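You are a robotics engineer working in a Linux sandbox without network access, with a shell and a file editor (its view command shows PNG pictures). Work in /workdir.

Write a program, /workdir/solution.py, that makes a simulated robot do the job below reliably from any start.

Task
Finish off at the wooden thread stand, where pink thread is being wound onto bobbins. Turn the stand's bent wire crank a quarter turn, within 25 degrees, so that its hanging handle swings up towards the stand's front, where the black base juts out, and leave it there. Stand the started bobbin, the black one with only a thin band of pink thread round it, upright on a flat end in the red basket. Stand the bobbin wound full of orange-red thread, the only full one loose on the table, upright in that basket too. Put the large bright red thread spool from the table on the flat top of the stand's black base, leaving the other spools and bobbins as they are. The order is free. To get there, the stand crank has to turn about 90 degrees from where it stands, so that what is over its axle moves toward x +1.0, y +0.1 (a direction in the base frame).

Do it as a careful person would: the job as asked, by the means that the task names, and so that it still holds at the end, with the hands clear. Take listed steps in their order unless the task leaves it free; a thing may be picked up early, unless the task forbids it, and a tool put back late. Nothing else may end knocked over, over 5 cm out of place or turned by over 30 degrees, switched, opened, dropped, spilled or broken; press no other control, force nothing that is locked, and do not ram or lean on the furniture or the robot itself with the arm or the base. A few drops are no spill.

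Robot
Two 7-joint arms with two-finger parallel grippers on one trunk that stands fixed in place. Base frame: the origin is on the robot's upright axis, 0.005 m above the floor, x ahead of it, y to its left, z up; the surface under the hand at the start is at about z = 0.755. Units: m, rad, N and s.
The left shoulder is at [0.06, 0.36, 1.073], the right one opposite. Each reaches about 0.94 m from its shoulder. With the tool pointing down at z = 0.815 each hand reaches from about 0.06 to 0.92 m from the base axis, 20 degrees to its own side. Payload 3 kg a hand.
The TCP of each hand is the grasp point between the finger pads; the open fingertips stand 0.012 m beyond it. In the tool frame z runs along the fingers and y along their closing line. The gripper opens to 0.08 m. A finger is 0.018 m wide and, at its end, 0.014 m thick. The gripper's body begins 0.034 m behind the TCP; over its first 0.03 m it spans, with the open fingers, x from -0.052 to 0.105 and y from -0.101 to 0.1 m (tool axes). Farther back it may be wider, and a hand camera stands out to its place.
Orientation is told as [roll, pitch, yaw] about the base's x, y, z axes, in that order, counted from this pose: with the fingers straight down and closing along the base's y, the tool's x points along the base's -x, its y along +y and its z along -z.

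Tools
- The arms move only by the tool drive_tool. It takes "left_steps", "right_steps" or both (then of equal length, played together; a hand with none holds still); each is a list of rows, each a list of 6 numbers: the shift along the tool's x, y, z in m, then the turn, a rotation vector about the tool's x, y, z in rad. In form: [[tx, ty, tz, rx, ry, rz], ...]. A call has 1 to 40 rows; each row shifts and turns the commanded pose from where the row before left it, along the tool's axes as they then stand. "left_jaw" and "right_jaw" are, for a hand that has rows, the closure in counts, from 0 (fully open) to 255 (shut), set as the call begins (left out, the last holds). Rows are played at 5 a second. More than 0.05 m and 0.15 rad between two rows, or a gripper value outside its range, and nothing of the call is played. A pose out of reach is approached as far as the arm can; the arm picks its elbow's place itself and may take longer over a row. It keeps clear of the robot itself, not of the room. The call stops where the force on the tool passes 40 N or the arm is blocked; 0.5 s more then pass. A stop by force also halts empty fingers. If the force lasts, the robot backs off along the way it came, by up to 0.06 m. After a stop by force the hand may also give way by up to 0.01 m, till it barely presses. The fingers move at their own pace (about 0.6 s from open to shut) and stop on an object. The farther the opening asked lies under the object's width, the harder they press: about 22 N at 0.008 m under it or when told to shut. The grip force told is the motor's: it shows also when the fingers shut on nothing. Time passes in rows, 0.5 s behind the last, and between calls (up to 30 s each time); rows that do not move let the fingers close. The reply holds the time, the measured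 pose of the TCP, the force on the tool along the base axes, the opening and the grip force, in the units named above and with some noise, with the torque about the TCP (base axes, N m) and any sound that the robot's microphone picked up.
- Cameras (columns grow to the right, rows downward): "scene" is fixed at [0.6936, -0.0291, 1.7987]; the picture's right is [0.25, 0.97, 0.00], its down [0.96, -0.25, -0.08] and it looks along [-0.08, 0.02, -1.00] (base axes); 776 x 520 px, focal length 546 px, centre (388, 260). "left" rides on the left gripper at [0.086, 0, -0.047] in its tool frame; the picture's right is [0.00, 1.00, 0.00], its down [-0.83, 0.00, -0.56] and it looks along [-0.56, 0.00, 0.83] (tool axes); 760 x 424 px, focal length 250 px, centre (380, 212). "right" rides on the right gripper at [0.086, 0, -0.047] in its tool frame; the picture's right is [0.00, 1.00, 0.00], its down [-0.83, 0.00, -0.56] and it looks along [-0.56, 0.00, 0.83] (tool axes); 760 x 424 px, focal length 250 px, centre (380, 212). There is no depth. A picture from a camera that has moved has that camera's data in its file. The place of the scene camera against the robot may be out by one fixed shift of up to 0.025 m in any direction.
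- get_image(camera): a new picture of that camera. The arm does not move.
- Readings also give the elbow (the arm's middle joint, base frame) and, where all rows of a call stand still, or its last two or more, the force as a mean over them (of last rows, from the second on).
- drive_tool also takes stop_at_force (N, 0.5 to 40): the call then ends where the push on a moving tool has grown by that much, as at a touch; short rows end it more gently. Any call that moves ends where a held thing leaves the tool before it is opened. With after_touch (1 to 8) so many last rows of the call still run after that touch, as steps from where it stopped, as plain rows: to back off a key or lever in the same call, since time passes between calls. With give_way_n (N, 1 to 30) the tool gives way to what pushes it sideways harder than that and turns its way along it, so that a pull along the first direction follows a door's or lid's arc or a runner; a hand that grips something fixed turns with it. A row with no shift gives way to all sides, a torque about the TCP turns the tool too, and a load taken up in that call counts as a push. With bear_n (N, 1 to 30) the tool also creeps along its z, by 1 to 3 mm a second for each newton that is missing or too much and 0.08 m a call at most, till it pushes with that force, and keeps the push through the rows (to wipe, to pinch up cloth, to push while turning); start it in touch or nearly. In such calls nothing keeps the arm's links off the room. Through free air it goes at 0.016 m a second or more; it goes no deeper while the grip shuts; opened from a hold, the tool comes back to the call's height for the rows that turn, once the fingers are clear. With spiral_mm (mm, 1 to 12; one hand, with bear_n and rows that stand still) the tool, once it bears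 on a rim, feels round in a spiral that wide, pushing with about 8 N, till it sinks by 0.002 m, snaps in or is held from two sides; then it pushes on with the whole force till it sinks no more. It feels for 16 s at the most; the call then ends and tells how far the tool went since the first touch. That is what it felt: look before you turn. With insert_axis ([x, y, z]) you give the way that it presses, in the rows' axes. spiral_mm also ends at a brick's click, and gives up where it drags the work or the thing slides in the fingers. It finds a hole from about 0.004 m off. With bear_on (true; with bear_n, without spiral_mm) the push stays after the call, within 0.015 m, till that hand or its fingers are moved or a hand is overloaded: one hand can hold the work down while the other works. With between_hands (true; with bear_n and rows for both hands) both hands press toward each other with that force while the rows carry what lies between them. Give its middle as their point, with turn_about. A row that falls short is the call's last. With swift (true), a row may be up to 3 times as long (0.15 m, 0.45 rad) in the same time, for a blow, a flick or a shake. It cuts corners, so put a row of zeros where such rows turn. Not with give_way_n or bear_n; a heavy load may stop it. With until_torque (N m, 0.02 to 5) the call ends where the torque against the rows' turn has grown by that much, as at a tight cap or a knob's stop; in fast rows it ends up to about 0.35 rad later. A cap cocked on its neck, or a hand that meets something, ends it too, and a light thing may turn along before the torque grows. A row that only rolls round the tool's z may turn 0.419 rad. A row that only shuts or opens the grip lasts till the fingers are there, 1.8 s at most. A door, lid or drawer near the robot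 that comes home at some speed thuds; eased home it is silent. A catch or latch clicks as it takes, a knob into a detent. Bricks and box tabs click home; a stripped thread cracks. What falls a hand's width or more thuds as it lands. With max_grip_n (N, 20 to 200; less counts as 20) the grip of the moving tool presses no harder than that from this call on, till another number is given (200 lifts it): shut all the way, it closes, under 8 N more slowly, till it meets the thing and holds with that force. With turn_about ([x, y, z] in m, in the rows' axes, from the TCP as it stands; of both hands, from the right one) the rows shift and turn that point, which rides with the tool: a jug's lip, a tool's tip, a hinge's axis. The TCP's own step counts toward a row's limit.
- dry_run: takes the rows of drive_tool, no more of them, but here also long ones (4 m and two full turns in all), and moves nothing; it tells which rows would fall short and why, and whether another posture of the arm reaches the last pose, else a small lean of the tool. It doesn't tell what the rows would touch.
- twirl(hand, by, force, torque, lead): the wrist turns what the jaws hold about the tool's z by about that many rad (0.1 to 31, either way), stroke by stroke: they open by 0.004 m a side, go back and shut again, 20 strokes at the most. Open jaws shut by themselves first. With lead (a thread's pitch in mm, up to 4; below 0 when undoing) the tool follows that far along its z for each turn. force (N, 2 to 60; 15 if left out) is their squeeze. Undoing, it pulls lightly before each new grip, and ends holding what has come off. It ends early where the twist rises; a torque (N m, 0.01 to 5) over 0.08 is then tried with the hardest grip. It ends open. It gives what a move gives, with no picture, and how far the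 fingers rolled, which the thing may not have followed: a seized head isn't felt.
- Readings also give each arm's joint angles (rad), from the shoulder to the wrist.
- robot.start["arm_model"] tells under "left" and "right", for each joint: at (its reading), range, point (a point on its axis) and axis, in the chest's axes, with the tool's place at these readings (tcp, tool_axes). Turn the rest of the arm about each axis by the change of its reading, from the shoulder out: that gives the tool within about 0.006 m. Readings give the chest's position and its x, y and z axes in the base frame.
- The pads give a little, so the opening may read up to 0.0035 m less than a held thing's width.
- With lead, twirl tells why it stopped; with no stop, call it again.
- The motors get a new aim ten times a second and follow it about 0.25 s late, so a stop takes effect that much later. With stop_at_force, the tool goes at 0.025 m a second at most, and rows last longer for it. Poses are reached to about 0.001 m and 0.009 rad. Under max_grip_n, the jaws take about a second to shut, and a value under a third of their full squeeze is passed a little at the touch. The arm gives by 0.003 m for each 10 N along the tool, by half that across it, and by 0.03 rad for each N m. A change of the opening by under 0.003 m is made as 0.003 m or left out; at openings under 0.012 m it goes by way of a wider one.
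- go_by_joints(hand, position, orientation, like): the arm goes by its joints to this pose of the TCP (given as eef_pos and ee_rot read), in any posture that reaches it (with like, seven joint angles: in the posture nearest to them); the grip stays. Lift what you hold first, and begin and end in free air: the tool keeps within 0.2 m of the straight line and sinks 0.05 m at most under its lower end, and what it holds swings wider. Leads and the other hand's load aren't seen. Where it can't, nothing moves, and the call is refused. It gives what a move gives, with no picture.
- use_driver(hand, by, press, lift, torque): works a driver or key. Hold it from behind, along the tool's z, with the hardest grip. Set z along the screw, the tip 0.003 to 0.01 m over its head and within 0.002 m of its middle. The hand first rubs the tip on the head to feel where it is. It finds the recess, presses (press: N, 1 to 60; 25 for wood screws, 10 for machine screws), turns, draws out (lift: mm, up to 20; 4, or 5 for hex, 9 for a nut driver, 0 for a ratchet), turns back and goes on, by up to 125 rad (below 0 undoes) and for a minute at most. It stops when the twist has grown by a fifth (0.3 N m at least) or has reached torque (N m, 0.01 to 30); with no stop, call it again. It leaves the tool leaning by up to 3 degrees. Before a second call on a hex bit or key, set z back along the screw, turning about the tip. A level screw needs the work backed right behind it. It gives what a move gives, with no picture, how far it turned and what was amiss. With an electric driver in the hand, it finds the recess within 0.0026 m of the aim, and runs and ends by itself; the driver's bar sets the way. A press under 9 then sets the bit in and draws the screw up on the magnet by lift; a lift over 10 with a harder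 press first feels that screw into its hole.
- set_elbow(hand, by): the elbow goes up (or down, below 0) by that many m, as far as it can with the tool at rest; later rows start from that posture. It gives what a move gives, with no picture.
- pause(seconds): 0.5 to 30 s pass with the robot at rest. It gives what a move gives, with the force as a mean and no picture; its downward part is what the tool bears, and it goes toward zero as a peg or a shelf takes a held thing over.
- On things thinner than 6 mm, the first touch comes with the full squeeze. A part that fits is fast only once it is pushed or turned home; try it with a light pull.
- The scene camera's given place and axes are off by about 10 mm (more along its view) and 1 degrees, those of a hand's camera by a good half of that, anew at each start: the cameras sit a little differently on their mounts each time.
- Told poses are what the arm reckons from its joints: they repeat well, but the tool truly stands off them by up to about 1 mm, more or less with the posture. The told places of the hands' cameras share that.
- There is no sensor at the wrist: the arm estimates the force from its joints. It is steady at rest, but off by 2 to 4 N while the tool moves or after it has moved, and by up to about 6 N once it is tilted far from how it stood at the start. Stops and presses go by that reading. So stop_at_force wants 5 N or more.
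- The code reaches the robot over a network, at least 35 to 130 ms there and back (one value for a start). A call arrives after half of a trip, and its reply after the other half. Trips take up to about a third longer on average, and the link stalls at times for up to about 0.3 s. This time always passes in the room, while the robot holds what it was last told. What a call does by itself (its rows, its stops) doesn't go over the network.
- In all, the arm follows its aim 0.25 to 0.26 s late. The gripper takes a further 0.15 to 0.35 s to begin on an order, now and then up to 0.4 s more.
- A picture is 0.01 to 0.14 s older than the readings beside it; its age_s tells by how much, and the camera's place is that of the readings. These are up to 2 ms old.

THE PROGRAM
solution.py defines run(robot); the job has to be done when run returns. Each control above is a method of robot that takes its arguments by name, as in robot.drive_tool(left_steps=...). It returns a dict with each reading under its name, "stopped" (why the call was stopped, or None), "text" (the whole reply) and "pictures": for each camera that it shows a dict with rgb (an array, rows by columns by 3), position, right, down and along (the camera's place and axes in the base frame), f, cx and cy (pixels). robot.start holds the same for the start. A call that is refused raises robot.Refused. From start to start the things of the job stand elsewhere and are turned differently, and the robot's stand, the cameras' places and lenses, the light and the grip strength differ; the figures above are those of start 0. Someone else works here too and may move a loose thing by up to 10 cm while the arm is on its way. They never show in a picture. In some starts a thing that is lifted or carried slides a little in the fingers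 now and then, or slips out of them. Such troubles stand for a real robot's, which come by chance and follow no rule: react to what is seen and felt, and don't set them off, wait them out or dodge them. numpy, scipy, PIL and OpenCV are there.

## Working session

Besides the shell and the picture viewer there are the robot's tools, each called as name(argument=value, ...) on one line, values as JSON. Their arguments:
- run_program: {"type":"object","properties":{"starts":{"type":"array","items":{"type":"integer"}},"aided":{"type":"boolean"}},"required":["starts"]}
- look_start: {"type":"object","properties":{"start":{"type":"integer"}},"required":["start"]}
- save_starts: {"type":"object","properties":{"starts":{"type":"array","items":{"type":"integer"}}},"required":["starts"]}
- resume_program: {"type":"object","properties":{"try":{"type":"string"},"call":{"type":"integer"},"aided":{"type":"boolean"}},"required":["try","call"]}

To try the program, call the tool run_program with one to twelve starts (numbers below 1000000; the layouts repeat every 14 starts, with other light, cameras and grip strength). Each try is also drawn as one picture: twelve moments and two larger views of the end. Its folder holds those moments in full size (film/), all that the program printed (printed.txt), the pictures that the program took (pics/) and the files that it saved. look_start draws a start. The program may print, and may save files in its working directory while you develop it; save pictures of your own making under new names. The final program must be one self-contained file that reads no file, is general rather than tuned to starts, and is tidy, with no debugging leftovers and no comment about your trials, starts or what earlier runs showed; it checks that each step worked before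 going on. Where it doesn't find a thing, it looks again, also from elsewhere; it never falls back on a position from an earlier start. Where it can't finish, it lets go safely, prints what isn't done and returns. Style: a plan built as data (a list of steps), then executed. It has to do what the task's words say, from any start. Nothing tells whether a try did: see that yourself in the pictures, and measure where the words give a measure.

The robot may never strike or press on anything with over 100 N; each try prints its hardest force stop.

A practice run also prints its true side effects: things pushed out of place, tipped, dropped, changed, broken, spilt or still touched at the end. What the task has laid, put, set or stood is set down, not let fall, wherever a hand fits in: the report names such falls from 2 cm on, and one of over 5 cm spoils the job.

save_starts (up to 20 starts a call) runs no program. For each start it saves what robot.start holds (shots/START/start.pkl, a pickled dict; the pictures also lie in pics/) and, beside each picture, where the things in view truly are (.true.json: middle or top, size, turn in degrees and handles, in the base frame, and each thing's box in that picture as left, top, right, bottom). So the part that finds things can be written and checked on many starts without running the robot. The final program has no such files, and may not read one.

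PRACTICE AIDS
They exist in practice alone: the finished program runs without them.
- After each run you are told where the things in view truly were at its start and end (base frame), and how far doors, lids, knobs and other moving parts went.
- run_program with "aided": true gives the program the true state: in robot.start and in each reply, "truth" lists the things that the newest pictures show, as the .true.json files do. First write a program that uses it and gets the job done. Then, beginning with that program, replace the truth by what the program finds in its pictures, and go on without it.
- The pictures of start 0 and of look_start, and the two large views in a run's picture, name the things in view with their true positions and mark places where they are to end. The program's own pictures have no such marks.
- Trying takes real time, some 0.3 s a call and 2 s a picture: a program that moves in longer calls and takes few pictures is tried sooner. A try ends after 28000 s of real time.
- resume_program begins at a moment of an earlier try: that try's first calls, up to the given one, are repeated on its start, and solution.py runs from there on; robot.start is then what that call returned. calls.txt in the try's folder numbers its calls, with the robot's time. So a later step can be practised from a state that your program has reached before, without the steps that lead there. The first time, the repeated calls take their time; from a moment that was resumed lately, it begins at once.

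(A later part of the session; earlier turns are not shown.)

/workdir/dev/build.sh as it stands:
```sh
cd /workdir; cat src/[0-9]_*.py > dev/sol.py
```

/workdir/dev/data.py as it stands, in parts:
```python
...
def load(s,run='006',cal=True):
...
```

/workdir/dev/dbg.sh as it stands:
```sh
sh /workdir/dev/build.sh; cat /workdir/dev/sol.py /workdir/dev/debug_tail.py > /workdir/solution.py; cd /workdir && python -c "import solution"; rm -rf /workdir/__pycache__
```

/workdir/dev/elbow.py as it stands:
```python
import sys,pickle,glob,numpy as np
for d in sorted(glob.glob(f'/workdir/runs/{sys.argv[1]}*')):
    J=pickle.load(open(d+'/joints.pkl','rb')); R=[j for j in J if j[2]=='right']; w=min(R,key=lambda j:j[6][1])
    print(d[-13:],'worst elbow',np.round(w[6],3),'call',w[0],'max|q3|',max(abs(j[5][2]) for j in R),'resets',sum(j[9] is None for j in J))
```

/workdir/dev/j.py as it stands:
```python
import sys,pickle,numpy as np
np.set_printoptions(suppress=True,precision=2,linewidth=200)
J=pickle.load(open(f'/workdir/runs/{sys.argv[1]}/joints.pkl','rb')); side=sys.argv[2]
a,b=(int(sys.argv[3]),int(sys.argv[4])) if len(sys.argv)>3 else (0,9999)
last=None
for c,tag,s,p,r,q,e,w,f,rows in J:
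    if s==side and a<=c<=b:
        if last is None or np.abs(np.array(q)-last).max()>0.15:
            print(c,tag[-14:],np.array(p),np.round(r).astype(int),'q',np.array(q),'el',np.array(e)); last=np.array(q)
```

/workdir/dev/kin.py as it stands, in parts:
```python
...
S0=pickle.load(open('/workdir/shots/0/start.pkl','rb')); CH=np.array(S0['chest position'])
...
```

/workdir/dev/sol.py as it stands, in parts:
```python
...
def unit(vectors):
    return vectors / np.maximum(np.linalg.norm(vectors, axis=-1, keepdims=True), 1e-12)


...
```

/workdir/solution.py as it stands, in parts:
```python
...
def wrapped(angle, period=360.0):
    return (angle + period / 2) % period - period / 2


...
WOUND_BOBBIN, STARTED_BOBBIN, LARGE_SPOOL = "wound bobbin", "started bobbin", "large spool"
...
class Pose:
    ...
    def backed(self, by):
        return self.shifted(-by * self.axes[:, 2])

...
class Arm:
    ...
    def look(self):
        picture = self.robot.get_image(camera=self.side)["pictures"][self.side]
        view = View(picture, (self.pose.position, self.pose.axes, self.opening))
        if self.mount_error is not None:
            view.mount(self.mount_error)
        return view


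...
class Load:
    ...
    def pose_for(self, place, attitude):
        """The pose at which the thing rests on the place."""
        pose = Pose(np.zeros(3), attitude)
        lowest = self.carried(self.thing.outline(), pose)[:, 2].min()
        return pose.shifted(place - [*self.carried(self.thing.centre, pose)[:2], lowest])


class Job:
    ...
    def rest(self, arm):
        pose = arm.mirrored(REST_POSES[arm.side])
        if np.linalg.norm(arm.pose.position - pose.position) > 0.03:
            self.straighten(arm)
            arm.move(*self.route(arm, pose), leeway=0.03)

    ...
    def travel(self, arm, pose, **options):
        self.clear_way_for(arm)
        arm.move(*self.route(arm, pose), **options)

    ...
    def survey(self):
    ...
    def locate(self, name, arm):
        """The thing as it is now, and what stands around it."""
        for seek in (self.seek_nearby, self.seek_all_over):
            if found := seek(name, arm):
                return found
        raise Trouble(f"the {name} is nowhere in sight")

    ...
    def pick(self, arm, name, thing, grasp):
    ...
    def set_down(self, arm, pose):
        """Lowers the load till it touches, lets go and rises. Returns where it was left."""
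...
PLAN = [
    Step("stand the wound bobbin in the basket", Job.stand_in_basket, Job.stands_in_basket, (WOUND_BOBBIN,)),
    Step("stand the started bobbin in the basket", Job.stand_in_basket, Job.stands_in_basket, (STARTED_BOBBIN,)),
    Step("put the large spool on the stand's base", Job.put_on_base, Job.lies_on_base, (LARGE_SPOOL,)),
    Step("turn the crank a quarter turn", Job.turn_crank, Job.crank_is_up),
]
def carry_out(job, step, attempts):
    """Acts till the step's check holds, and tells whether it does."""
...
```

run_program(starts=[2], aided=true)

```text
start 2: the program ran to its end; ended at 62 s after 39 calls; force stops 0; side effects: none; picture: runs/011_start2/film.png
truly, at the start (base frame, m): stand crank middle [0.854, -0.011, 0.965], turned to 0.0 degrees (shut 0.0, open 360.0); started bobbin middle [0.458, 0.058, 0.779], turned -36.0 degrees; red basket top [0.716, -0.183, 0.768], turned -94.0 degrees; wound bobbin middle [0.444, -0.031, 0.779], turned -57.0 degrees; large thread spool middle [0.443, 0.158, 0.784], turned -90.0 degrees; thread stand base top [0.778, 0.062, 0.843], turned -90.0 degrees; filament tape roll middle [0.547, -0.465, 0.825], turned 119.0 degrees; empty bobbin middle [0.654, 0.217, 0.779], turned -29.0 degrees; open carton middle [0.643, -0.422, 0.811], turned -95.0 degrees; empty bobbin middle [0.613, 0.259, 0.779], turned -52.0 degrees; empty bobbin middle [0.647, 0.251, 0.779], turned -51.0 degrees; wound bobbin middle [0.723, -0.262, 0.783], turned -12.0 degrees; right lid clip middle [0.592, 0.4, 0.859], turned to 0.0 degrees (shut 0.0, open 95.0); gold line spool middle [0.714, -0.449, 0.814], turned -90.0 degrees; red basket middle [0.716, -0.183, 0.807], turned -94.0 degrees; empty bobbin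 middle [0.636, 0.286, 0.779], turned -76.0 degrees
truly, at the end (base frame, m): stand crank middle [0.854, -0.011, 0.965], turned to 0.0 degrees (shut 0.0, open 360.0); started bobbin middle [0.458, 0.058, 0.779], turned -36.0 degrees; red basket top [0.716, -0.183, 0.768], turned -94.0 degrees; wound bobbin middle [0.444, -0.031, 0.779], turned -57.0 degrees; large thread spool middle [0.443, 0.158, 0.784], turned -90.0 degrees; thread stand base top [0.778, 0.062, 0.843], turned -90.0 degrees; red basket middle [0.716, -0.183, 0.807], turned -94.0 degrees; wound bobbin middle [0.702, -0.1, 0.783], turned -50.0 degrees; wound bobbin middle [0.714, -0.168, 0.783], turned -42.0 degrees; rod offcut middle [0.68, -0.056, 0.77], turned -105.0 degrees; wound bobbin middle [0.718, -0.207, 0.783], turned -36.0 degrees; wound bobbin middle [0.719, -0.133, 0.783], turned -53.0 degrees; wound bobbin middle [0.723, -0.262, 0.783], turned -12.0 degrees; wound bobbin middle [0.735, -0.101, 0.783], turned -9.0 degrees; wound bobbin middle [0.744, -0.182, 0.783], turned -15.0 degrees; rod offcut middle [0.713, -0.049, 0.771], turned -105.0 degrees
truly, parts that move: stand crank turns from 0 (shut) to 360 (open) degrees: 0 at the start, 0 to 0 on the way, 0 at the end; right lid clip turns from 0 (shut) to 95 (open) degrees: 0 at the start, 0 to 0 on the way, 0 at the end; supply spool turns from 0 (shut) to 360 (open) degrees: 0 at the start, 0 to 0 on the way, 0 at the end; front lid clip turns from 0 (shut) to 95 (open) degrees: 0 at the start, 0 to 0 on the way, 0 at the end; back lid clip turns from 0 (shut) to 95 (open) degrees: 0 at the start, 0 to 0 on the way, 0 at the end; tall reel box lid turns from 0 (shut) to 120 (open) degrees: -0 at the start, -0 to -0 on the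 way, -0 at the end; left lid clip turns from 0 (shut) to 95 (open) degrees: 0 at the start, 0 to 0 on the way, 0 at the end; squat reel box lid turns from 0 (shut) to 120 (open) degrees: -0 at the start, -0 to -0 on the way, -0 at the end
Traceback (most recent call last):
  File "solution.py", line 1359, in run
    try: _run(_Spy(robot))
         ~~~~^^^^^^^^^^^^^
  File "solution.py", line 1374, in _experiment
    job.pick(arm, WOUND_BOBBIN, thing, grasp)
    ~~~~~~~~^^^^^^^^^^^^^^^^^^^^^^^^^^^^^^^^^
  File "solution.py", line 1304, in g
    try: r = f(*a, **k)
             ~^^^^^^^^^
  File "solution.py", line 1040, in pick
    self.travel(arm, grasp.raised(HOVER))
                     ^^^^^^^^^^^^
AttributeError: 'NoneType' object has no attribute 'raised'
```

```bash
cd /workdir && sh dev/dbg.sh; cat >> solution.py <<'EOF'

def _experiment(robot):
    job = Job(robot); job.survey(); arm = job.arms[1]
    thing, clutter = job.locate(WOUND_BOBBIN, arm)
    grasp = Pose(thing.centre + [0, 0, 0.003], (0, -27, 0))
    job.pick(arm, WOUND_BOBBIN, thing, grasp)
    job.set_down(arm, job.load.pose_for(np.array([0.42, -0.09, job.table]), (0, 50, 0)))
    thing, clutter = job.locate(WOUND_BOBBIN, arm)
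    grasp = Pose(thing.centre + [0, 0, 0.003], (0, 50, 180 + wrapped(thing.heading, 180)))
    job.pick(arm, WOUND_BOBBIN, thing, grasp)
    job.set_down(arm, job.load.pose_for(np.array([0.45, -0.08, job.table]), (0, -27, 0)))
    for step in PLAN:
        carry_out(job, step, attempts=5)
    print([step.aim for step in PLAN if not carry_out(job, step, attempts=2)])
    for arm in job.arms: job.rest(arm)
_run = _experiment
EOF
```

```text
(no output)
```

run_program(starts=[2], aided=true)

```text
start 2: the program ran to its end; ended at 351 s after 209 calls; force stops 0; side effects: wound bobbin tipped; picture: runs/012_start2/film.png
truly, at the start (base frame, m): stand crank middle [0.854, -0.011, 0.965], turned to 0.0 degrees (shut 0.0, open 360.0); started bobbin middle [0.458, 0.058, 0.779], turned -36.0 degrees; red basket top [0.716, -0.183, 0.768], turned -94.0 degrees; wound bobbin middle [0.444, -0.031, 0.779], turned -57.0 degrees; large thread spool middle [0.443, 0.158, 0.784], turned -90.0 degrees; thread stand base top [0.778, 0.062, 0.843], turned -90.0 degrees; filament tape roll middle [0.547, -0.465, 0.825], turned 119.0 degrees; empty bobbin middle [0.654, 0.217, 0.779], turned -29.0 degrees; open carton middle [0.643, -0.422, 0.811], turned -95.0 degrees; empty bobbin middle [0.613, 0.259, 0.779], turned -52.0 degrees; empty bobbin middle [0.647, 0.251, 0.779], turned -51.0 degrees; wound bobbin middle [0.723, -0.262, 0.783], turned -12.0 degrees; right lid clip middle [0.592, 0.4, 0.859], turned to 0.0 degrees (shut 0.0, open 95.0); gold line spool middle [0.714, -0.449, 0.814], turned -90.0 degrees; red basket middle [0.716, -0.183, 0.807], turned -94.0 degrees; empty bobbin middle [0.636, 0.286, 0.779], turned -76.0 degrees
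truly, at the end (base frame, m): stand crank middle [0.844, -0.013, 0.983], turned to -90.3 degrees (shut 0.0, open 360.0); started bobbin middle [0.663, -0.157, 0.783], turned -36.0 degrees; red basket top [0.716, -0.183, 0.768], turned -94.0 degrees; wound bobbin middle [0.666, -0.2, 0.783], turned 49.0 degrees; large thread spool middle [0.759, 0.027, 0.863], turned -74.0 degrees; thread stand base top [0.778, 0.06, 0.843], turned -89.0 degrees; yellow lure middle [0.775, 0.432, 0.908], turned -131.0 degrees; clear box middle [0.591, 0.467, 0.817], turned -90.0 degrees; purple lid middle [0.59, 0.463, 0.769], turned -88.0 degrees; long silver lure middle [0.615, 0.43, 0.777], turned 81.0 degrees; red-headed lure middle [0.889, -0.318, 0.922], turned 5.0 degrees
truly, parts that move: stand crank turns from 0 (shut) to 360 (open) degrees: 0 at the start, -90.3 to 0 on the way, -90.3 at the end; right lid clip turns from 0 (shut) to 95 (open) degrees: 0 at the start, 0 to 0 on the way, 0 at the end; supply spool turns from 0 (shut) to 360 (open) degrees: 0 at the start, 0 to 0 on the way, 0 at the end; front lid clip turns from 0 (shut) to 95 (open) degrees: 0 at the start, 0 to 0 on the way, 0 at the end; back lid clip turns from 0 (shut) to 95 (open) degrees: 0 at the start, 0 to 0 on the way, 0 at the end; tall reel box lid turns from 0 (shut) to 120 (open) degrees: -0 at the start, -0 to -0 on the way, -0 at the end; left lid clip turns from 0 (shut) to 95 (open) degrees: 0 at the start, 0 to 0 on the way, 0 at the end; squat reel box lid turns from 0 (shut) to 120 (open) degrees: -0 at the start, -0 to -0 on the way, -0 at the end
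[]
```

```bash
cd /workdir && sh dev/dbg.sh; cat >> solution.py <<'EOF'

def _experiment(robot):
    job = Job(robot); job.survey(); arm = job.arms[1]
    def closeups(thing, tag):
        _STATE['tag'] = tag
        for pitch, yaw, back in ((-25, 0, 0.02), (-25, 60, 0.02), (34, 0, 0.03)):
            job.travel(arm, Pose(thing.centre + [0, 0, 0.012], (0, pitch, yaw)).backed(back + 0.02)); arm.look()
        _STATE['tag'] = ''
    for name, turn, place in ((WOUND_BOBBIN, 0, [0.42, -0.12]), (STARTED_BOBBIN, 180, [0.44, 0.0])):
        thing, clutter = job.locate(name, arm); closeups(thing, 'before')
        thing, clutter = job.locate(name, arm)
        job.pick(arm, name, thing, Pose(thing.centre + [0, 0, 0.003], (0, -27, 0)))
        job.set_down(arm, job.load.pose_for(np.array([*place, job.table]), (0, 50, 0)))
        thing, clutter = job.locate(name, arm); closeups(thing, 'lying')
        thing, clutter = job.locate(name, arm)
        job.pick(arm, name, thing, Pose(thing.centre + [0, 0, 0.003], (0, 50, turn + wrapped(thing.heading, 180))))
        job.set_down(arm, job.load.pose_for(np.array([*place, job.table]), (0, -27, 0)))
        thing, clutter = job.locate(name, arm); closeups(thing, 'after')
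        carry_out(job, PLAN[name == STARTED_BOBBIN], attempts=5)
    for arm in job.arms: job.rest(arm)
_run = _experiment
EOF
```

```text
(no output)
```

run_program(starts=[2], aided=true)

```text
start 2: the program ran to its end; ended at 118 s after 71 calls; force stops 0; side effects: wound bobbin tipped; picture: runs/013_start2/film.png
truly, at the start (base frame, m): stand crank middle [0.854, -0.011, 0.965], turned to 0.0 degrees (shut 0.0, open 360.0); started bobbin middle [0.458, 0.058, 0.779], turned -36.0 degrees; red basket top [0.716, -0.183, 0.768], turned -94.0 degrees; wound bobbin middle [0.444, -0.031, 0.779], turned -57.0 degrees; large thread spool middle [0.443, 0.158, 0.784], turned -90.0 degrees; thread stand base top [0.778, 0.062, 0.843], turned -90.0 degrees; filament tape roll middle [0.547, -0.465, 0.825], turned 119.0 degrees; empty bobbin middle [0.654, 0.217, 0.779], turned -29.0 degrees; open carton middle [0.643, -0.422, 0.811], turned -95.0 degrees; empty bobbin middle [0.613, 0.259, 0.779], turned -52.0 degrees; empty bobbin middle [0.647, 0.251, 0.779], turned -51.0 degrees; wound bobbin middle [0.723, -0.262, 0.783], turned -12.0 degrees; right lid clip middle [0.592, 0.4, 0.859], turned to 0.0 degrees (shut 0.0, open 95.0); gold line spool middle [0.714, -0.449, 0.814], turned -90.0 degrees; red basket middle [0.716, -0.183, 0.807], turned -94.0 degrees; empty bobbin middle [0.636, 0.286, 0.779], turned -76.0 degrees
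truly, at the end (base frame, m): stand crank middle [0.854, -0.011, 0.965], turned to 0.0 degrees (shut 0.0, open 360.0); started bobbin middle [0.458, 0.058, 0.779], turned -36.0 degrees; red basket top [0.716, -0.183, 0.768], turned -94.0 degrees; wound bobbin middle [0.426, -0.124, 0.781], turned -90.0 degrees; large thread spool middle [0.443, 0.158, 0.784], turned -90.0 degrees; thread stand base top [0.778, 0.062, 0.843], turned -90.0 degrees; rod offcut middle [0.68, -0.056, 0.77], turned -105.0 degrees; wound bobbin middle [0.702, -0.1, 0.783], turned -50.0 degrees; red basket middle [0.716, -0.183, 0.807], turned -94.0 degrees; wound bobbin middle [0.715, -0.169, 0.783], turned -42.0 degrees; wound bobbin middle [0.72, -0.133, 0.783], turned -53.0 degrees; wound bobbin middle [0.719, -0.208, 0.783], turned -36.0 degrees; rod offcut middle [0.713, -0.049, 0.771], turned -105.0 degrees; rod offcut middle [0.714, -0.034, 0.771], turned -107.0 degrees; front lid clip middle [0.496, 0.466, 0.859], turned to 0.0 degrees (shut 0.0, open 95.0); wound bobbin middle [0.735, -0.101, 0.783], turned -9.0 degrees
truly, parts that move: stand crank turns from 0 (shut) to 360 (open) degrees: 0 at the start, 0 to 0 on the way, 0 at the end; right lid clip turns from 0 (shut) to 95 (open) degrees: 0 at the start, 0 to 0 on the way, 0 at the end; supply spool turns from 0 (shut) to 360 (open) degrees: 0 at the start, 0 to 0 on the way, 0 at the end; front lid clip turns from 0 (shut) to 95 (open) degrees: 0 at the start, 0 to 0 on the way, 0 at the end; back lid clip turns from 0 (shut) to 95 (open) degrees: 0 at the start, 0 to 0 on the way, 0 at the end; tall reel box lid turns from 0 (shut) to 120 (open) degrees: -0 at the start, -0 to -0 on the way, -0 at the end; left lid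 clip turns from 0 (shut) to 95 (open) degrees: 0 at the start, 0 to 0 on the way, 0 at the end; squat reel box lid turns from 0 (shut) to 120 (open) degrees: -0 at the start, -0 to -0 on the way, -0 at the end
Traceback (most recent call last):
  File "solution.py", line 1359, in run
    try: _run(_Spy(robot))
         ~~~~^^^^^^^^^^^^^
  File "solution.py", line 1380, in _experiment
    thing, clutter = job.locate(name, arm); closeups(thing, 'lying')
                                            ~~~~~~~~^^^^^^^^^^^^^^^^
  File "solution.py", line 1373, in closeups
    job.travel(arm, Pose(thing.centre + [0, 0, 0.012], (0, pitch, yaw)).backed(back + 0.02)); arm.look()
    ~~~~~~~~~~^^^^^^^^^^^^^^^^^^^^^^^^^^^^^^^^^^^^^^^^^^^^^^^^^^^^^^^^^^^^^^^^^^^^^^^^^^^^^^
  File "solution.py", line 908, in travel
    arm.move(*self.route(arm, pose), **options)
    ~~~~~~~~^^^^^^^^^^^^^^^^^^^^^^^^^^^^^^^^^^^
```

```bash
cd /workdir && grep -v "   name" runs/013_start2/trace.txt | cut -c1-200 | sed -n 7,30p; python dev/j.py 013_start2 right 50 80;  python dev/elbow.py 012; python dev/j.py 012_start2 right 140 220
```

```text
#38 t57 sight [2] [ 0.4444 -0.0311  0.7792] 0.2000 -> {wound bobbin:T(B,[ 0.4441 -0.0307  0.7788],None,s0.951,sup1.00),large spool:T(S,[0.4431 0.1579 0.7839],1,s0.963,sup1.00)} 
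#38 t57 locate wound bobbin right -> (T(B,[ 0.4441 -0.0307  0.7788],None,s0.951,sup1.00),.) 
#50 t79 sight [2] [ 0.4441 -0.0307  0.7788] 0.2000 -> {wound bobbin:T(B,[ 0.4442 -0.0309  0.7787],None,s0.951,sup1.00),large spool:T(S,[0.4432 0.1579 0.7839],0,s0.965,sup1.00)} 
#50 t79 locate wound bobbin right -> (T(B,[ 0.4442 -0.0309  0.7787],None,s0.951,sup1.00),.) 
#53 t83   fit /pick T(B,[ 0.4444 -0.031   0.7788],None,s0.961,sup1.00)
#54 t85 feel right P([ 0.4444 -0.031   0.7817],[  0 -27   0]) 0.0050 8 -> None [ 0.1413 -0.1056  0.3168]
#55 t87 close_on right 0.0317 0.0060 -> None 0.0318
#56 t88 pick right wound bobbin T(B,[ 0.4442 -0.0309  0.7787],None,s0.951,sup1.00) P([ 0.4442 -0.0309  0.7817],[  0 -27   0]) -> None 
#58 t94 feel right P([ 0.4228 -0.12    0.8022],[ 0 50  0]) 0.0050 8 -> None [ 0.1189 -0.5    -0.0378]
#59 t97 feel right P([ 0.4228 -0.12    0.7792],[ 0 50  0]) 0.0015 6 -> None [ 0.5189 -0.3     6.6622]
#61 t100 set_down right P([ 0.4228 -0.12    0.7842],[ 0 50  0]) -> [ 0.4205 -0.1203  0.7853] 
#68 t111 sight [2] [ 0.4205 -0.1203  0.7853] 0.2000 -> {wound bobbin:T(B,[ 0.4259 -0.1234  0.7806],0,s0.953,sup1.00),started bobbin:T(B,[0.4585 0.0579 0.7788],None,s0.948,sup1.00)} 
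#68 t111 locate wound bobbin right -> (T(B,[ 0.4259 -0.1234  0.7806],0,s0.953,sup1.00),.) 
#71 t118 STOPPED stopped in row 9 (right hand): the arm was blocked (forearm on something outside); the commanded pose is now the measured one
Traceback (most recent call last):
  File "solution.py", line 1359, in run
    try: _run(_Spy(robot))
         ~~~~^^^^^^^^^^^^^
  File "solution.py", line 1380, in _experiment
    thing, clutter = job.locate(name, arm); closeups(thing, 'lying')
                                            ~~~~~~~~^^^^^^^^^^^^^^^^
  File "solution.py", line 1373, in closeups
    job.travel(arm, Pose(thing.centre + [0, 0, 0.012], (0, pitch, yaw)).backed(back + 0.02)); arm.look()
    ~~~~~~~~~~^^^^^^^^^^^^^^^^^^^^^^^^^^^^^^^^^^^^^^^^^^^^^^^^^^^^^^^^^^^^^^^^^^^^^^^^^^^^^^
51 /pick [ 0.46 -0.17  0.91] [ 0 25  0] q [0.29 0.16 0.09 2.27 0.16 1.11 0.28] el [ 0.18 -0.31  1.37]
52 /pick [ 0.44 -0.03  0.83] [  0 -27   0] q [ 0.61  0.33  0.05  2.39 -1.45  0.3   2.04] el [ 0.2  -0.25  1.34]
54 /pick/feel [ 0.44 -0.03  0.78] [  0 -27   0] q [ 1.43  0.62 -0.79  2.37 -1.22 -0.1   2.06] el [ 0.15 -0.14  1.3 ]
56 /pick [ 0.44 -0.03  0.83] [  0 -27   0] q [ 1.45  0.44 -0.79  2.46 -0.98  0.01  1.75] el [ 0.14 -0.18  1.33]
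57 /set_down [ 0.42 -0.12  0.83] [ 0 50  0] q [ 0.9   0.61 -0.48  1.99  0.54  1.51  0.07] el [ 0.24 -0.2   1.29]
63 /locate [ 0.6  -0.18  1.08] [0 0 0] q [ 0.97  0.07 -0.66  1.97  0.05  1.12  0.29] el [ 0.15 -0.31  1.38]
64 /locate [ 0.6  -0.18  1.08] [0 0 0] q [ 0.52  0.06 -0.2   1.97  0.01  1.11  0.31] el [ 0.15 -0.32  1.38]
65 /locate [0.44 0.02 0.91] [ 0 25  0] q [0.68 0.36 0.03 1.98 0.29 1.15 0.53] el [ 0.2  -0.24  1.34]
67 /locate [ 0.44 -0.26  0.91] [ 0 25  0] q [ 0.4   0.03 -0.18  2.44  0.12  1.09  0.14] el [ 0.15 -0.34  1.39]
69 lying [ 0.41 -0.12  0.83] [  0 -25   0] q [-0.7   0.46  1.18  2.63 -1.8   0.58  2.05] el [ 0.24 -0.41  1.34]
71 lying [ 0.41 -0.13  0.91] [  0 -25  31] q [-1.33  0.47  1.67  2.73 -1.57  0.35  1.2 ] el [ 0.17 -0.47  1.36]
ns/012_start2 worst elbow [ 0.2   -0.434  1.359] call 69 max|q3| 1.637 resets 8
162 /inspect_crank [ 0.72 -0.08  0.97] [  0 -50  -9] q [ 0.51  0.44 -0.11  1.87 -1.43  0.4   1.84] el [ 0.25 -0.27  1.32]
164 /inspect_crank [ 0.73 -0.15  1.06] [  0 -30  10] q [-0.06  0.31  0.38  1.89 -0.36  0.46  0.38] el [ 0.23 -0.34  1.35]
166 /inspect_crank [ 0.6  -0.18  1.08] [0 0 0] q [-0.1   0.06  0.43  1.97 -0.03  1.11  0.34] el [ 0.16 -0.34  1.38]
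167 /inspect_crank [ 0.6  -0.18  1.08] [0 0 0] q [ 0.14  0.06  0.18  1.97 -0.01  1.11  0.33] el [ 0.16 -0.33  1.38]
168 /inspect_crank [ 0.72 -0.19  0.97] [  0 -55  20] q [ 0.17  0.46 -0.02  2.19 -0.36 -0.48  0.21] el [ 0.27 -0.32  1.32]
172  [ 0.77 -0.13  0.97] [  0 -56   1] q [ 0.91  0.7  -0.56  1.92  0.51 -0.3   0.05] el [ 0.25 -0.18  1.27]
173 /feel [ 0.84 -0.13  0.92] [  0 -56   0] q [ 0.75  0.96 -0.51  1.57  0.48 -0.21  0.11] el [ 0.31 -0.18  1.2 ]
175  [ 0.8  -0.13  0.99] [  0 -27   0] q [ 0.82  0.69 -0.62  1.57  0.38  0.55  0.12] el [ 0.27 -0.21  1.27]
177  [ 0.77 -0.13  1.06] [  0 -27   0] q [ 0.93  0.52 -0.7   1.68  0.28  0.61  0.17] el [ 0.23 -0.22  1.32]
179 /inspect_crank [ 0.6  -0.18  1.08] [0 0 0] q [ 1.04  0.08 -0.74  1.97  0.06  1.11  0.27] el [ 0.15 -0.31  1.38]
180 /inspect_crank [ 0.6  -0.18  1.08] [0 0 0] q [ 0.36  0.06 -0.04  1.97  0.    1.11  0.32] el [ 0.16 -0.33  1.38]
181 /inspect_crank [ 0.72 -0.08  0.98] [  0 -50  -9] q [ 0.74  0.46 -0.38  1.88 -1.32  0.31  1.81] el [ 0.24 -0.24  1.32]
183 /inspect_crank [ 0.6  -0.18  1.08] [0 0 0] q [0.3  0.05 0.03 1.98 0.   1.1  0.32] el [ 0.15 -0.33  1.38]
185 /inspect_crank [ 0.74 -0.15  1.06] [  0 -29  10] q [ 0.3   0.29  0.01  1.89 -0.16  0.46  0.25] el [ 0.22 -0.31  1.35]
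187 /inspect_crank [ 0.72 -0.19  0.97] [  1 -56  20] q [ 0.02  0.47  0.17  2.2  -0.26 -0.48  0.06] el [ 0.28 -0.34  1.32]
189 inspect_basket [ 0.64 -0.13  0.97] [ 0 14 -4] q [ 0.42  0.47 -0.08  1.65  0.14  1.26  0.36] el [ 0.26 -0.28  1.32]
191 inspect_basket [ 0.63 -0.23  0.97] [ 0 14 -4] q [ 0.33  0.36 -0.13  1.81  0.12  1.21  0.22] el [ 0.24 -0.31  1.34]
193 inspect_basket [ 0.67 -0.18  0.92] [ 0 14 -4] q [ 0.35  0.56 -0.1   1.64  0.14  1.18  0.27] el [ 0.29 -0.29  1.3 ]
195 /inspect_base [ 0.58 -0.31  1.26] [0 0 0] q [ 0.27 -0.11 -0.17  1.71 -0.02  1.54  0.12] el [ 0.11 -0.36  1.4 ]
201 /inspect_crank [ 0.72 -0.08  0.97] [  0 -50  -9] q [ 0.68  0.46 -0.31  1.88 -1.34  0.33  1.81] el [ 0.24 -0.25  1.32]
203 /inspect_crank [ 0.6  -0.18  1.08] [0 0 0] q [ 0.25  0.05  0.07  1.98 -0.01  1.1   0.33] el [ 0.15 -0.33  1.38]
205 /inspect_crank [ 0.74 -0.15  1.06] [  0 -30  11] q [ 0.3   0.29  0.    1.9  -0.13  0.44  0.21] el [ 0.22 -0.31  1.35]
207 /inspect_crank [ 0.72 -0.19  0.97] [  0 -55  20] q [ 0.04  0.46  0.15  2.2  -0.24 -0.47  0.05] el [ 0.27 -0.34  1.32]
209  [ 0.58 -0.31  1.26] [0 0 0] q [-0.57 -0.14  0.61  1.71  0.07  1.54  0.04] el [ 0.1  -0.33  1.39]
```

```bash
cd /workdir && cat > dev/emu.py <<'EOF'
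import sys; sys.path.insert(0,'/workdir/dev')
from kin import *
def fkj(side,q):
    M=S0['arm_model'][side]; R=np.eye(3); t=np.zeros(3); P=[];A=[]
    for i in range(7):
        p=R@np.array(M['point'][i])+t; a=R@unit(np.array(M['axis'][i])); P.append(p);A.append(a)
        D=Rotation.from_rotvec(a*(q[i]-M['at'][i])).as_matrix(); R=D@R; t=D@(t-p)+p
    tcp=R@np.array(M['tcp'])+t; P=np.array(P);A=np.array(A)
    return tcp,R@np.array(M['tool_axes']).T,np.vstack([np.cross(A,tcp-P).T,A.T]),P
def emu(side,q,rows,W=np.ones(7),sub=2,bias=0):
    q=np.array(q,float); p,R,_,_=fkj(side,q); lim=0; rng=np.array(S0['arm_model'][side]['range'])
    for r in rows:
        for k in range(sub):
            p=p+R@np.array(r[:3])/sub; R=R@Rotation.from_rotvec(np.array(r[3:])/sub).as_matrix()
            for it in range(1):
                p1,R1,J,_=fkj(side,q); e=np.r_[p-p1,Rotation.from_matrix(R@R1.T).as_rotvec()]
                Jw=J*W; q=q+W*(Jw.T@np.linalg.solve(Jw@Jw.T+1e-6*np.eye(6),e))
            lim=max(lim,np.max(np.maximum(q-rng[:,1],rng[:,0]-q)+0.1))
    return q,lim
if __name__=='__main__':
  for d in ['009_start2','012_start2','013_start2']:
    J=[j for j in pickle.load(open(f'/workdir/runs/{d}/joints.pkl','rb')) if j[2]=='right']
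    errs=[]
    for a,b in zip(J,J[1:]):
        if b[9] is None: continue
        q,lim=emu('right',a[5],b[9]); errs.append(q[2]-b[5][2])
        if abs(b[5][2]-a[5][2])>0.25 or abs(errs[-1])>0.15: print(d,b[0],'q3 %.2f -> %.2f emu %.2f lim %.2f'%(a[5][2],b[5][2],q[2],lim),'q2 %.2f'%b[5][1])
    print(np.percentile(np.abs(errs),[50,90]))
EOF
python dev/emu.py
```

```text
009_start2 93 q3 -0.13 -> -0.42 emu -0.40 lim 0.00 q2 0.24
009_start2 138 q3 -0.23 -> 0.31 emu 0.32 lim 0.00 q2 0.30
009_start2 140 q3 0.31 -> -0.21 emu -0.21 lim 0.03 q2 0.47
009_start2 144 q3 -0.21 -> -0.68 emu -0.66 lim 0.04 q2 0.72
009_start2 151 q3 -0.47 -> -1.01 emu -1.01 lim 0.00 q2 0.75
009_start2 153 q3 -1.01 -> -0.31 emu -0.31 lim 0.00 q2 0.30
009_start2 155 q3 -0.31 -> 0.47 emu 0.49 lim 0.00 q2 0.50
009_start2 157 q3 0.47 -> -0.49 emu -0.49 lim 0.00 q2 0.51
009_start2 168 q3 -0.47 -> 0.18 emu 0.19 lim 0.00 q2 0.29
009_start2 172 q3 -0.05 -> 2.09 emu 2.64 lim 0.01 q2 0.37
[0.0066 0.0252]
012_start2 42 q3 -0.05 -> -0.78 emu -0.07 lim 0.26 q2 0.62
012_start2 45 q3 -0.73 -> -0.39 emu -0.42 lim 0.00 q2 0.61
012_start2 63 q3 0.26 -> -1.01 emu 0.12 lim 0.13 q2 0.49
012_start2 69 q3 -1.06 -> -1.64 emu -1.65 lim 0.00 q2 -0.43
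012_start2 164 q3 -0.11 -> 0.38 emu 0.39 lim 0.00 q2 0.31
012_start2 172 q3 -0.02 -> -0.56 emu -0.57 lim 0.01 q2 0.70
012_start2 181 q3 -0.04 -> -0.38 emu -0.44 lim 0.00 q2 0.46
012_start2 183 q3 -0.38 -> 0.03 emu 0.02 lim 0.00 q2 0.05
012_start2 203 q3 -0.31 -> 0.07 emu 0.08 lim 0.00 q2 0.05
012_start2 209 q3 0.15 -> 0.61 emu 0.62 lim 0.00 q2 -0.14
[0.0038 0.0379]
013_start2 41 q3 -0.01 -> 0.65 emu 0.58 lim 0.00 q2 0.40
013_start2 54 q3 0.05 -> -0.79 emu 0.03 lim 0.27 q2 0.62
013_start2 57 q3 -0.79 -> -0.48 emu -0.50 lim 0.00 q2 0.61
013_start2 69 q3 -0.18 -> 1.18 emu 0.39 lim 0.19 q2 0.46
013_start2 71 q3 1.18 -> 1.67 emu 1.05 lim 0.04 q2 0.47
[0.0154 0.1028]
```

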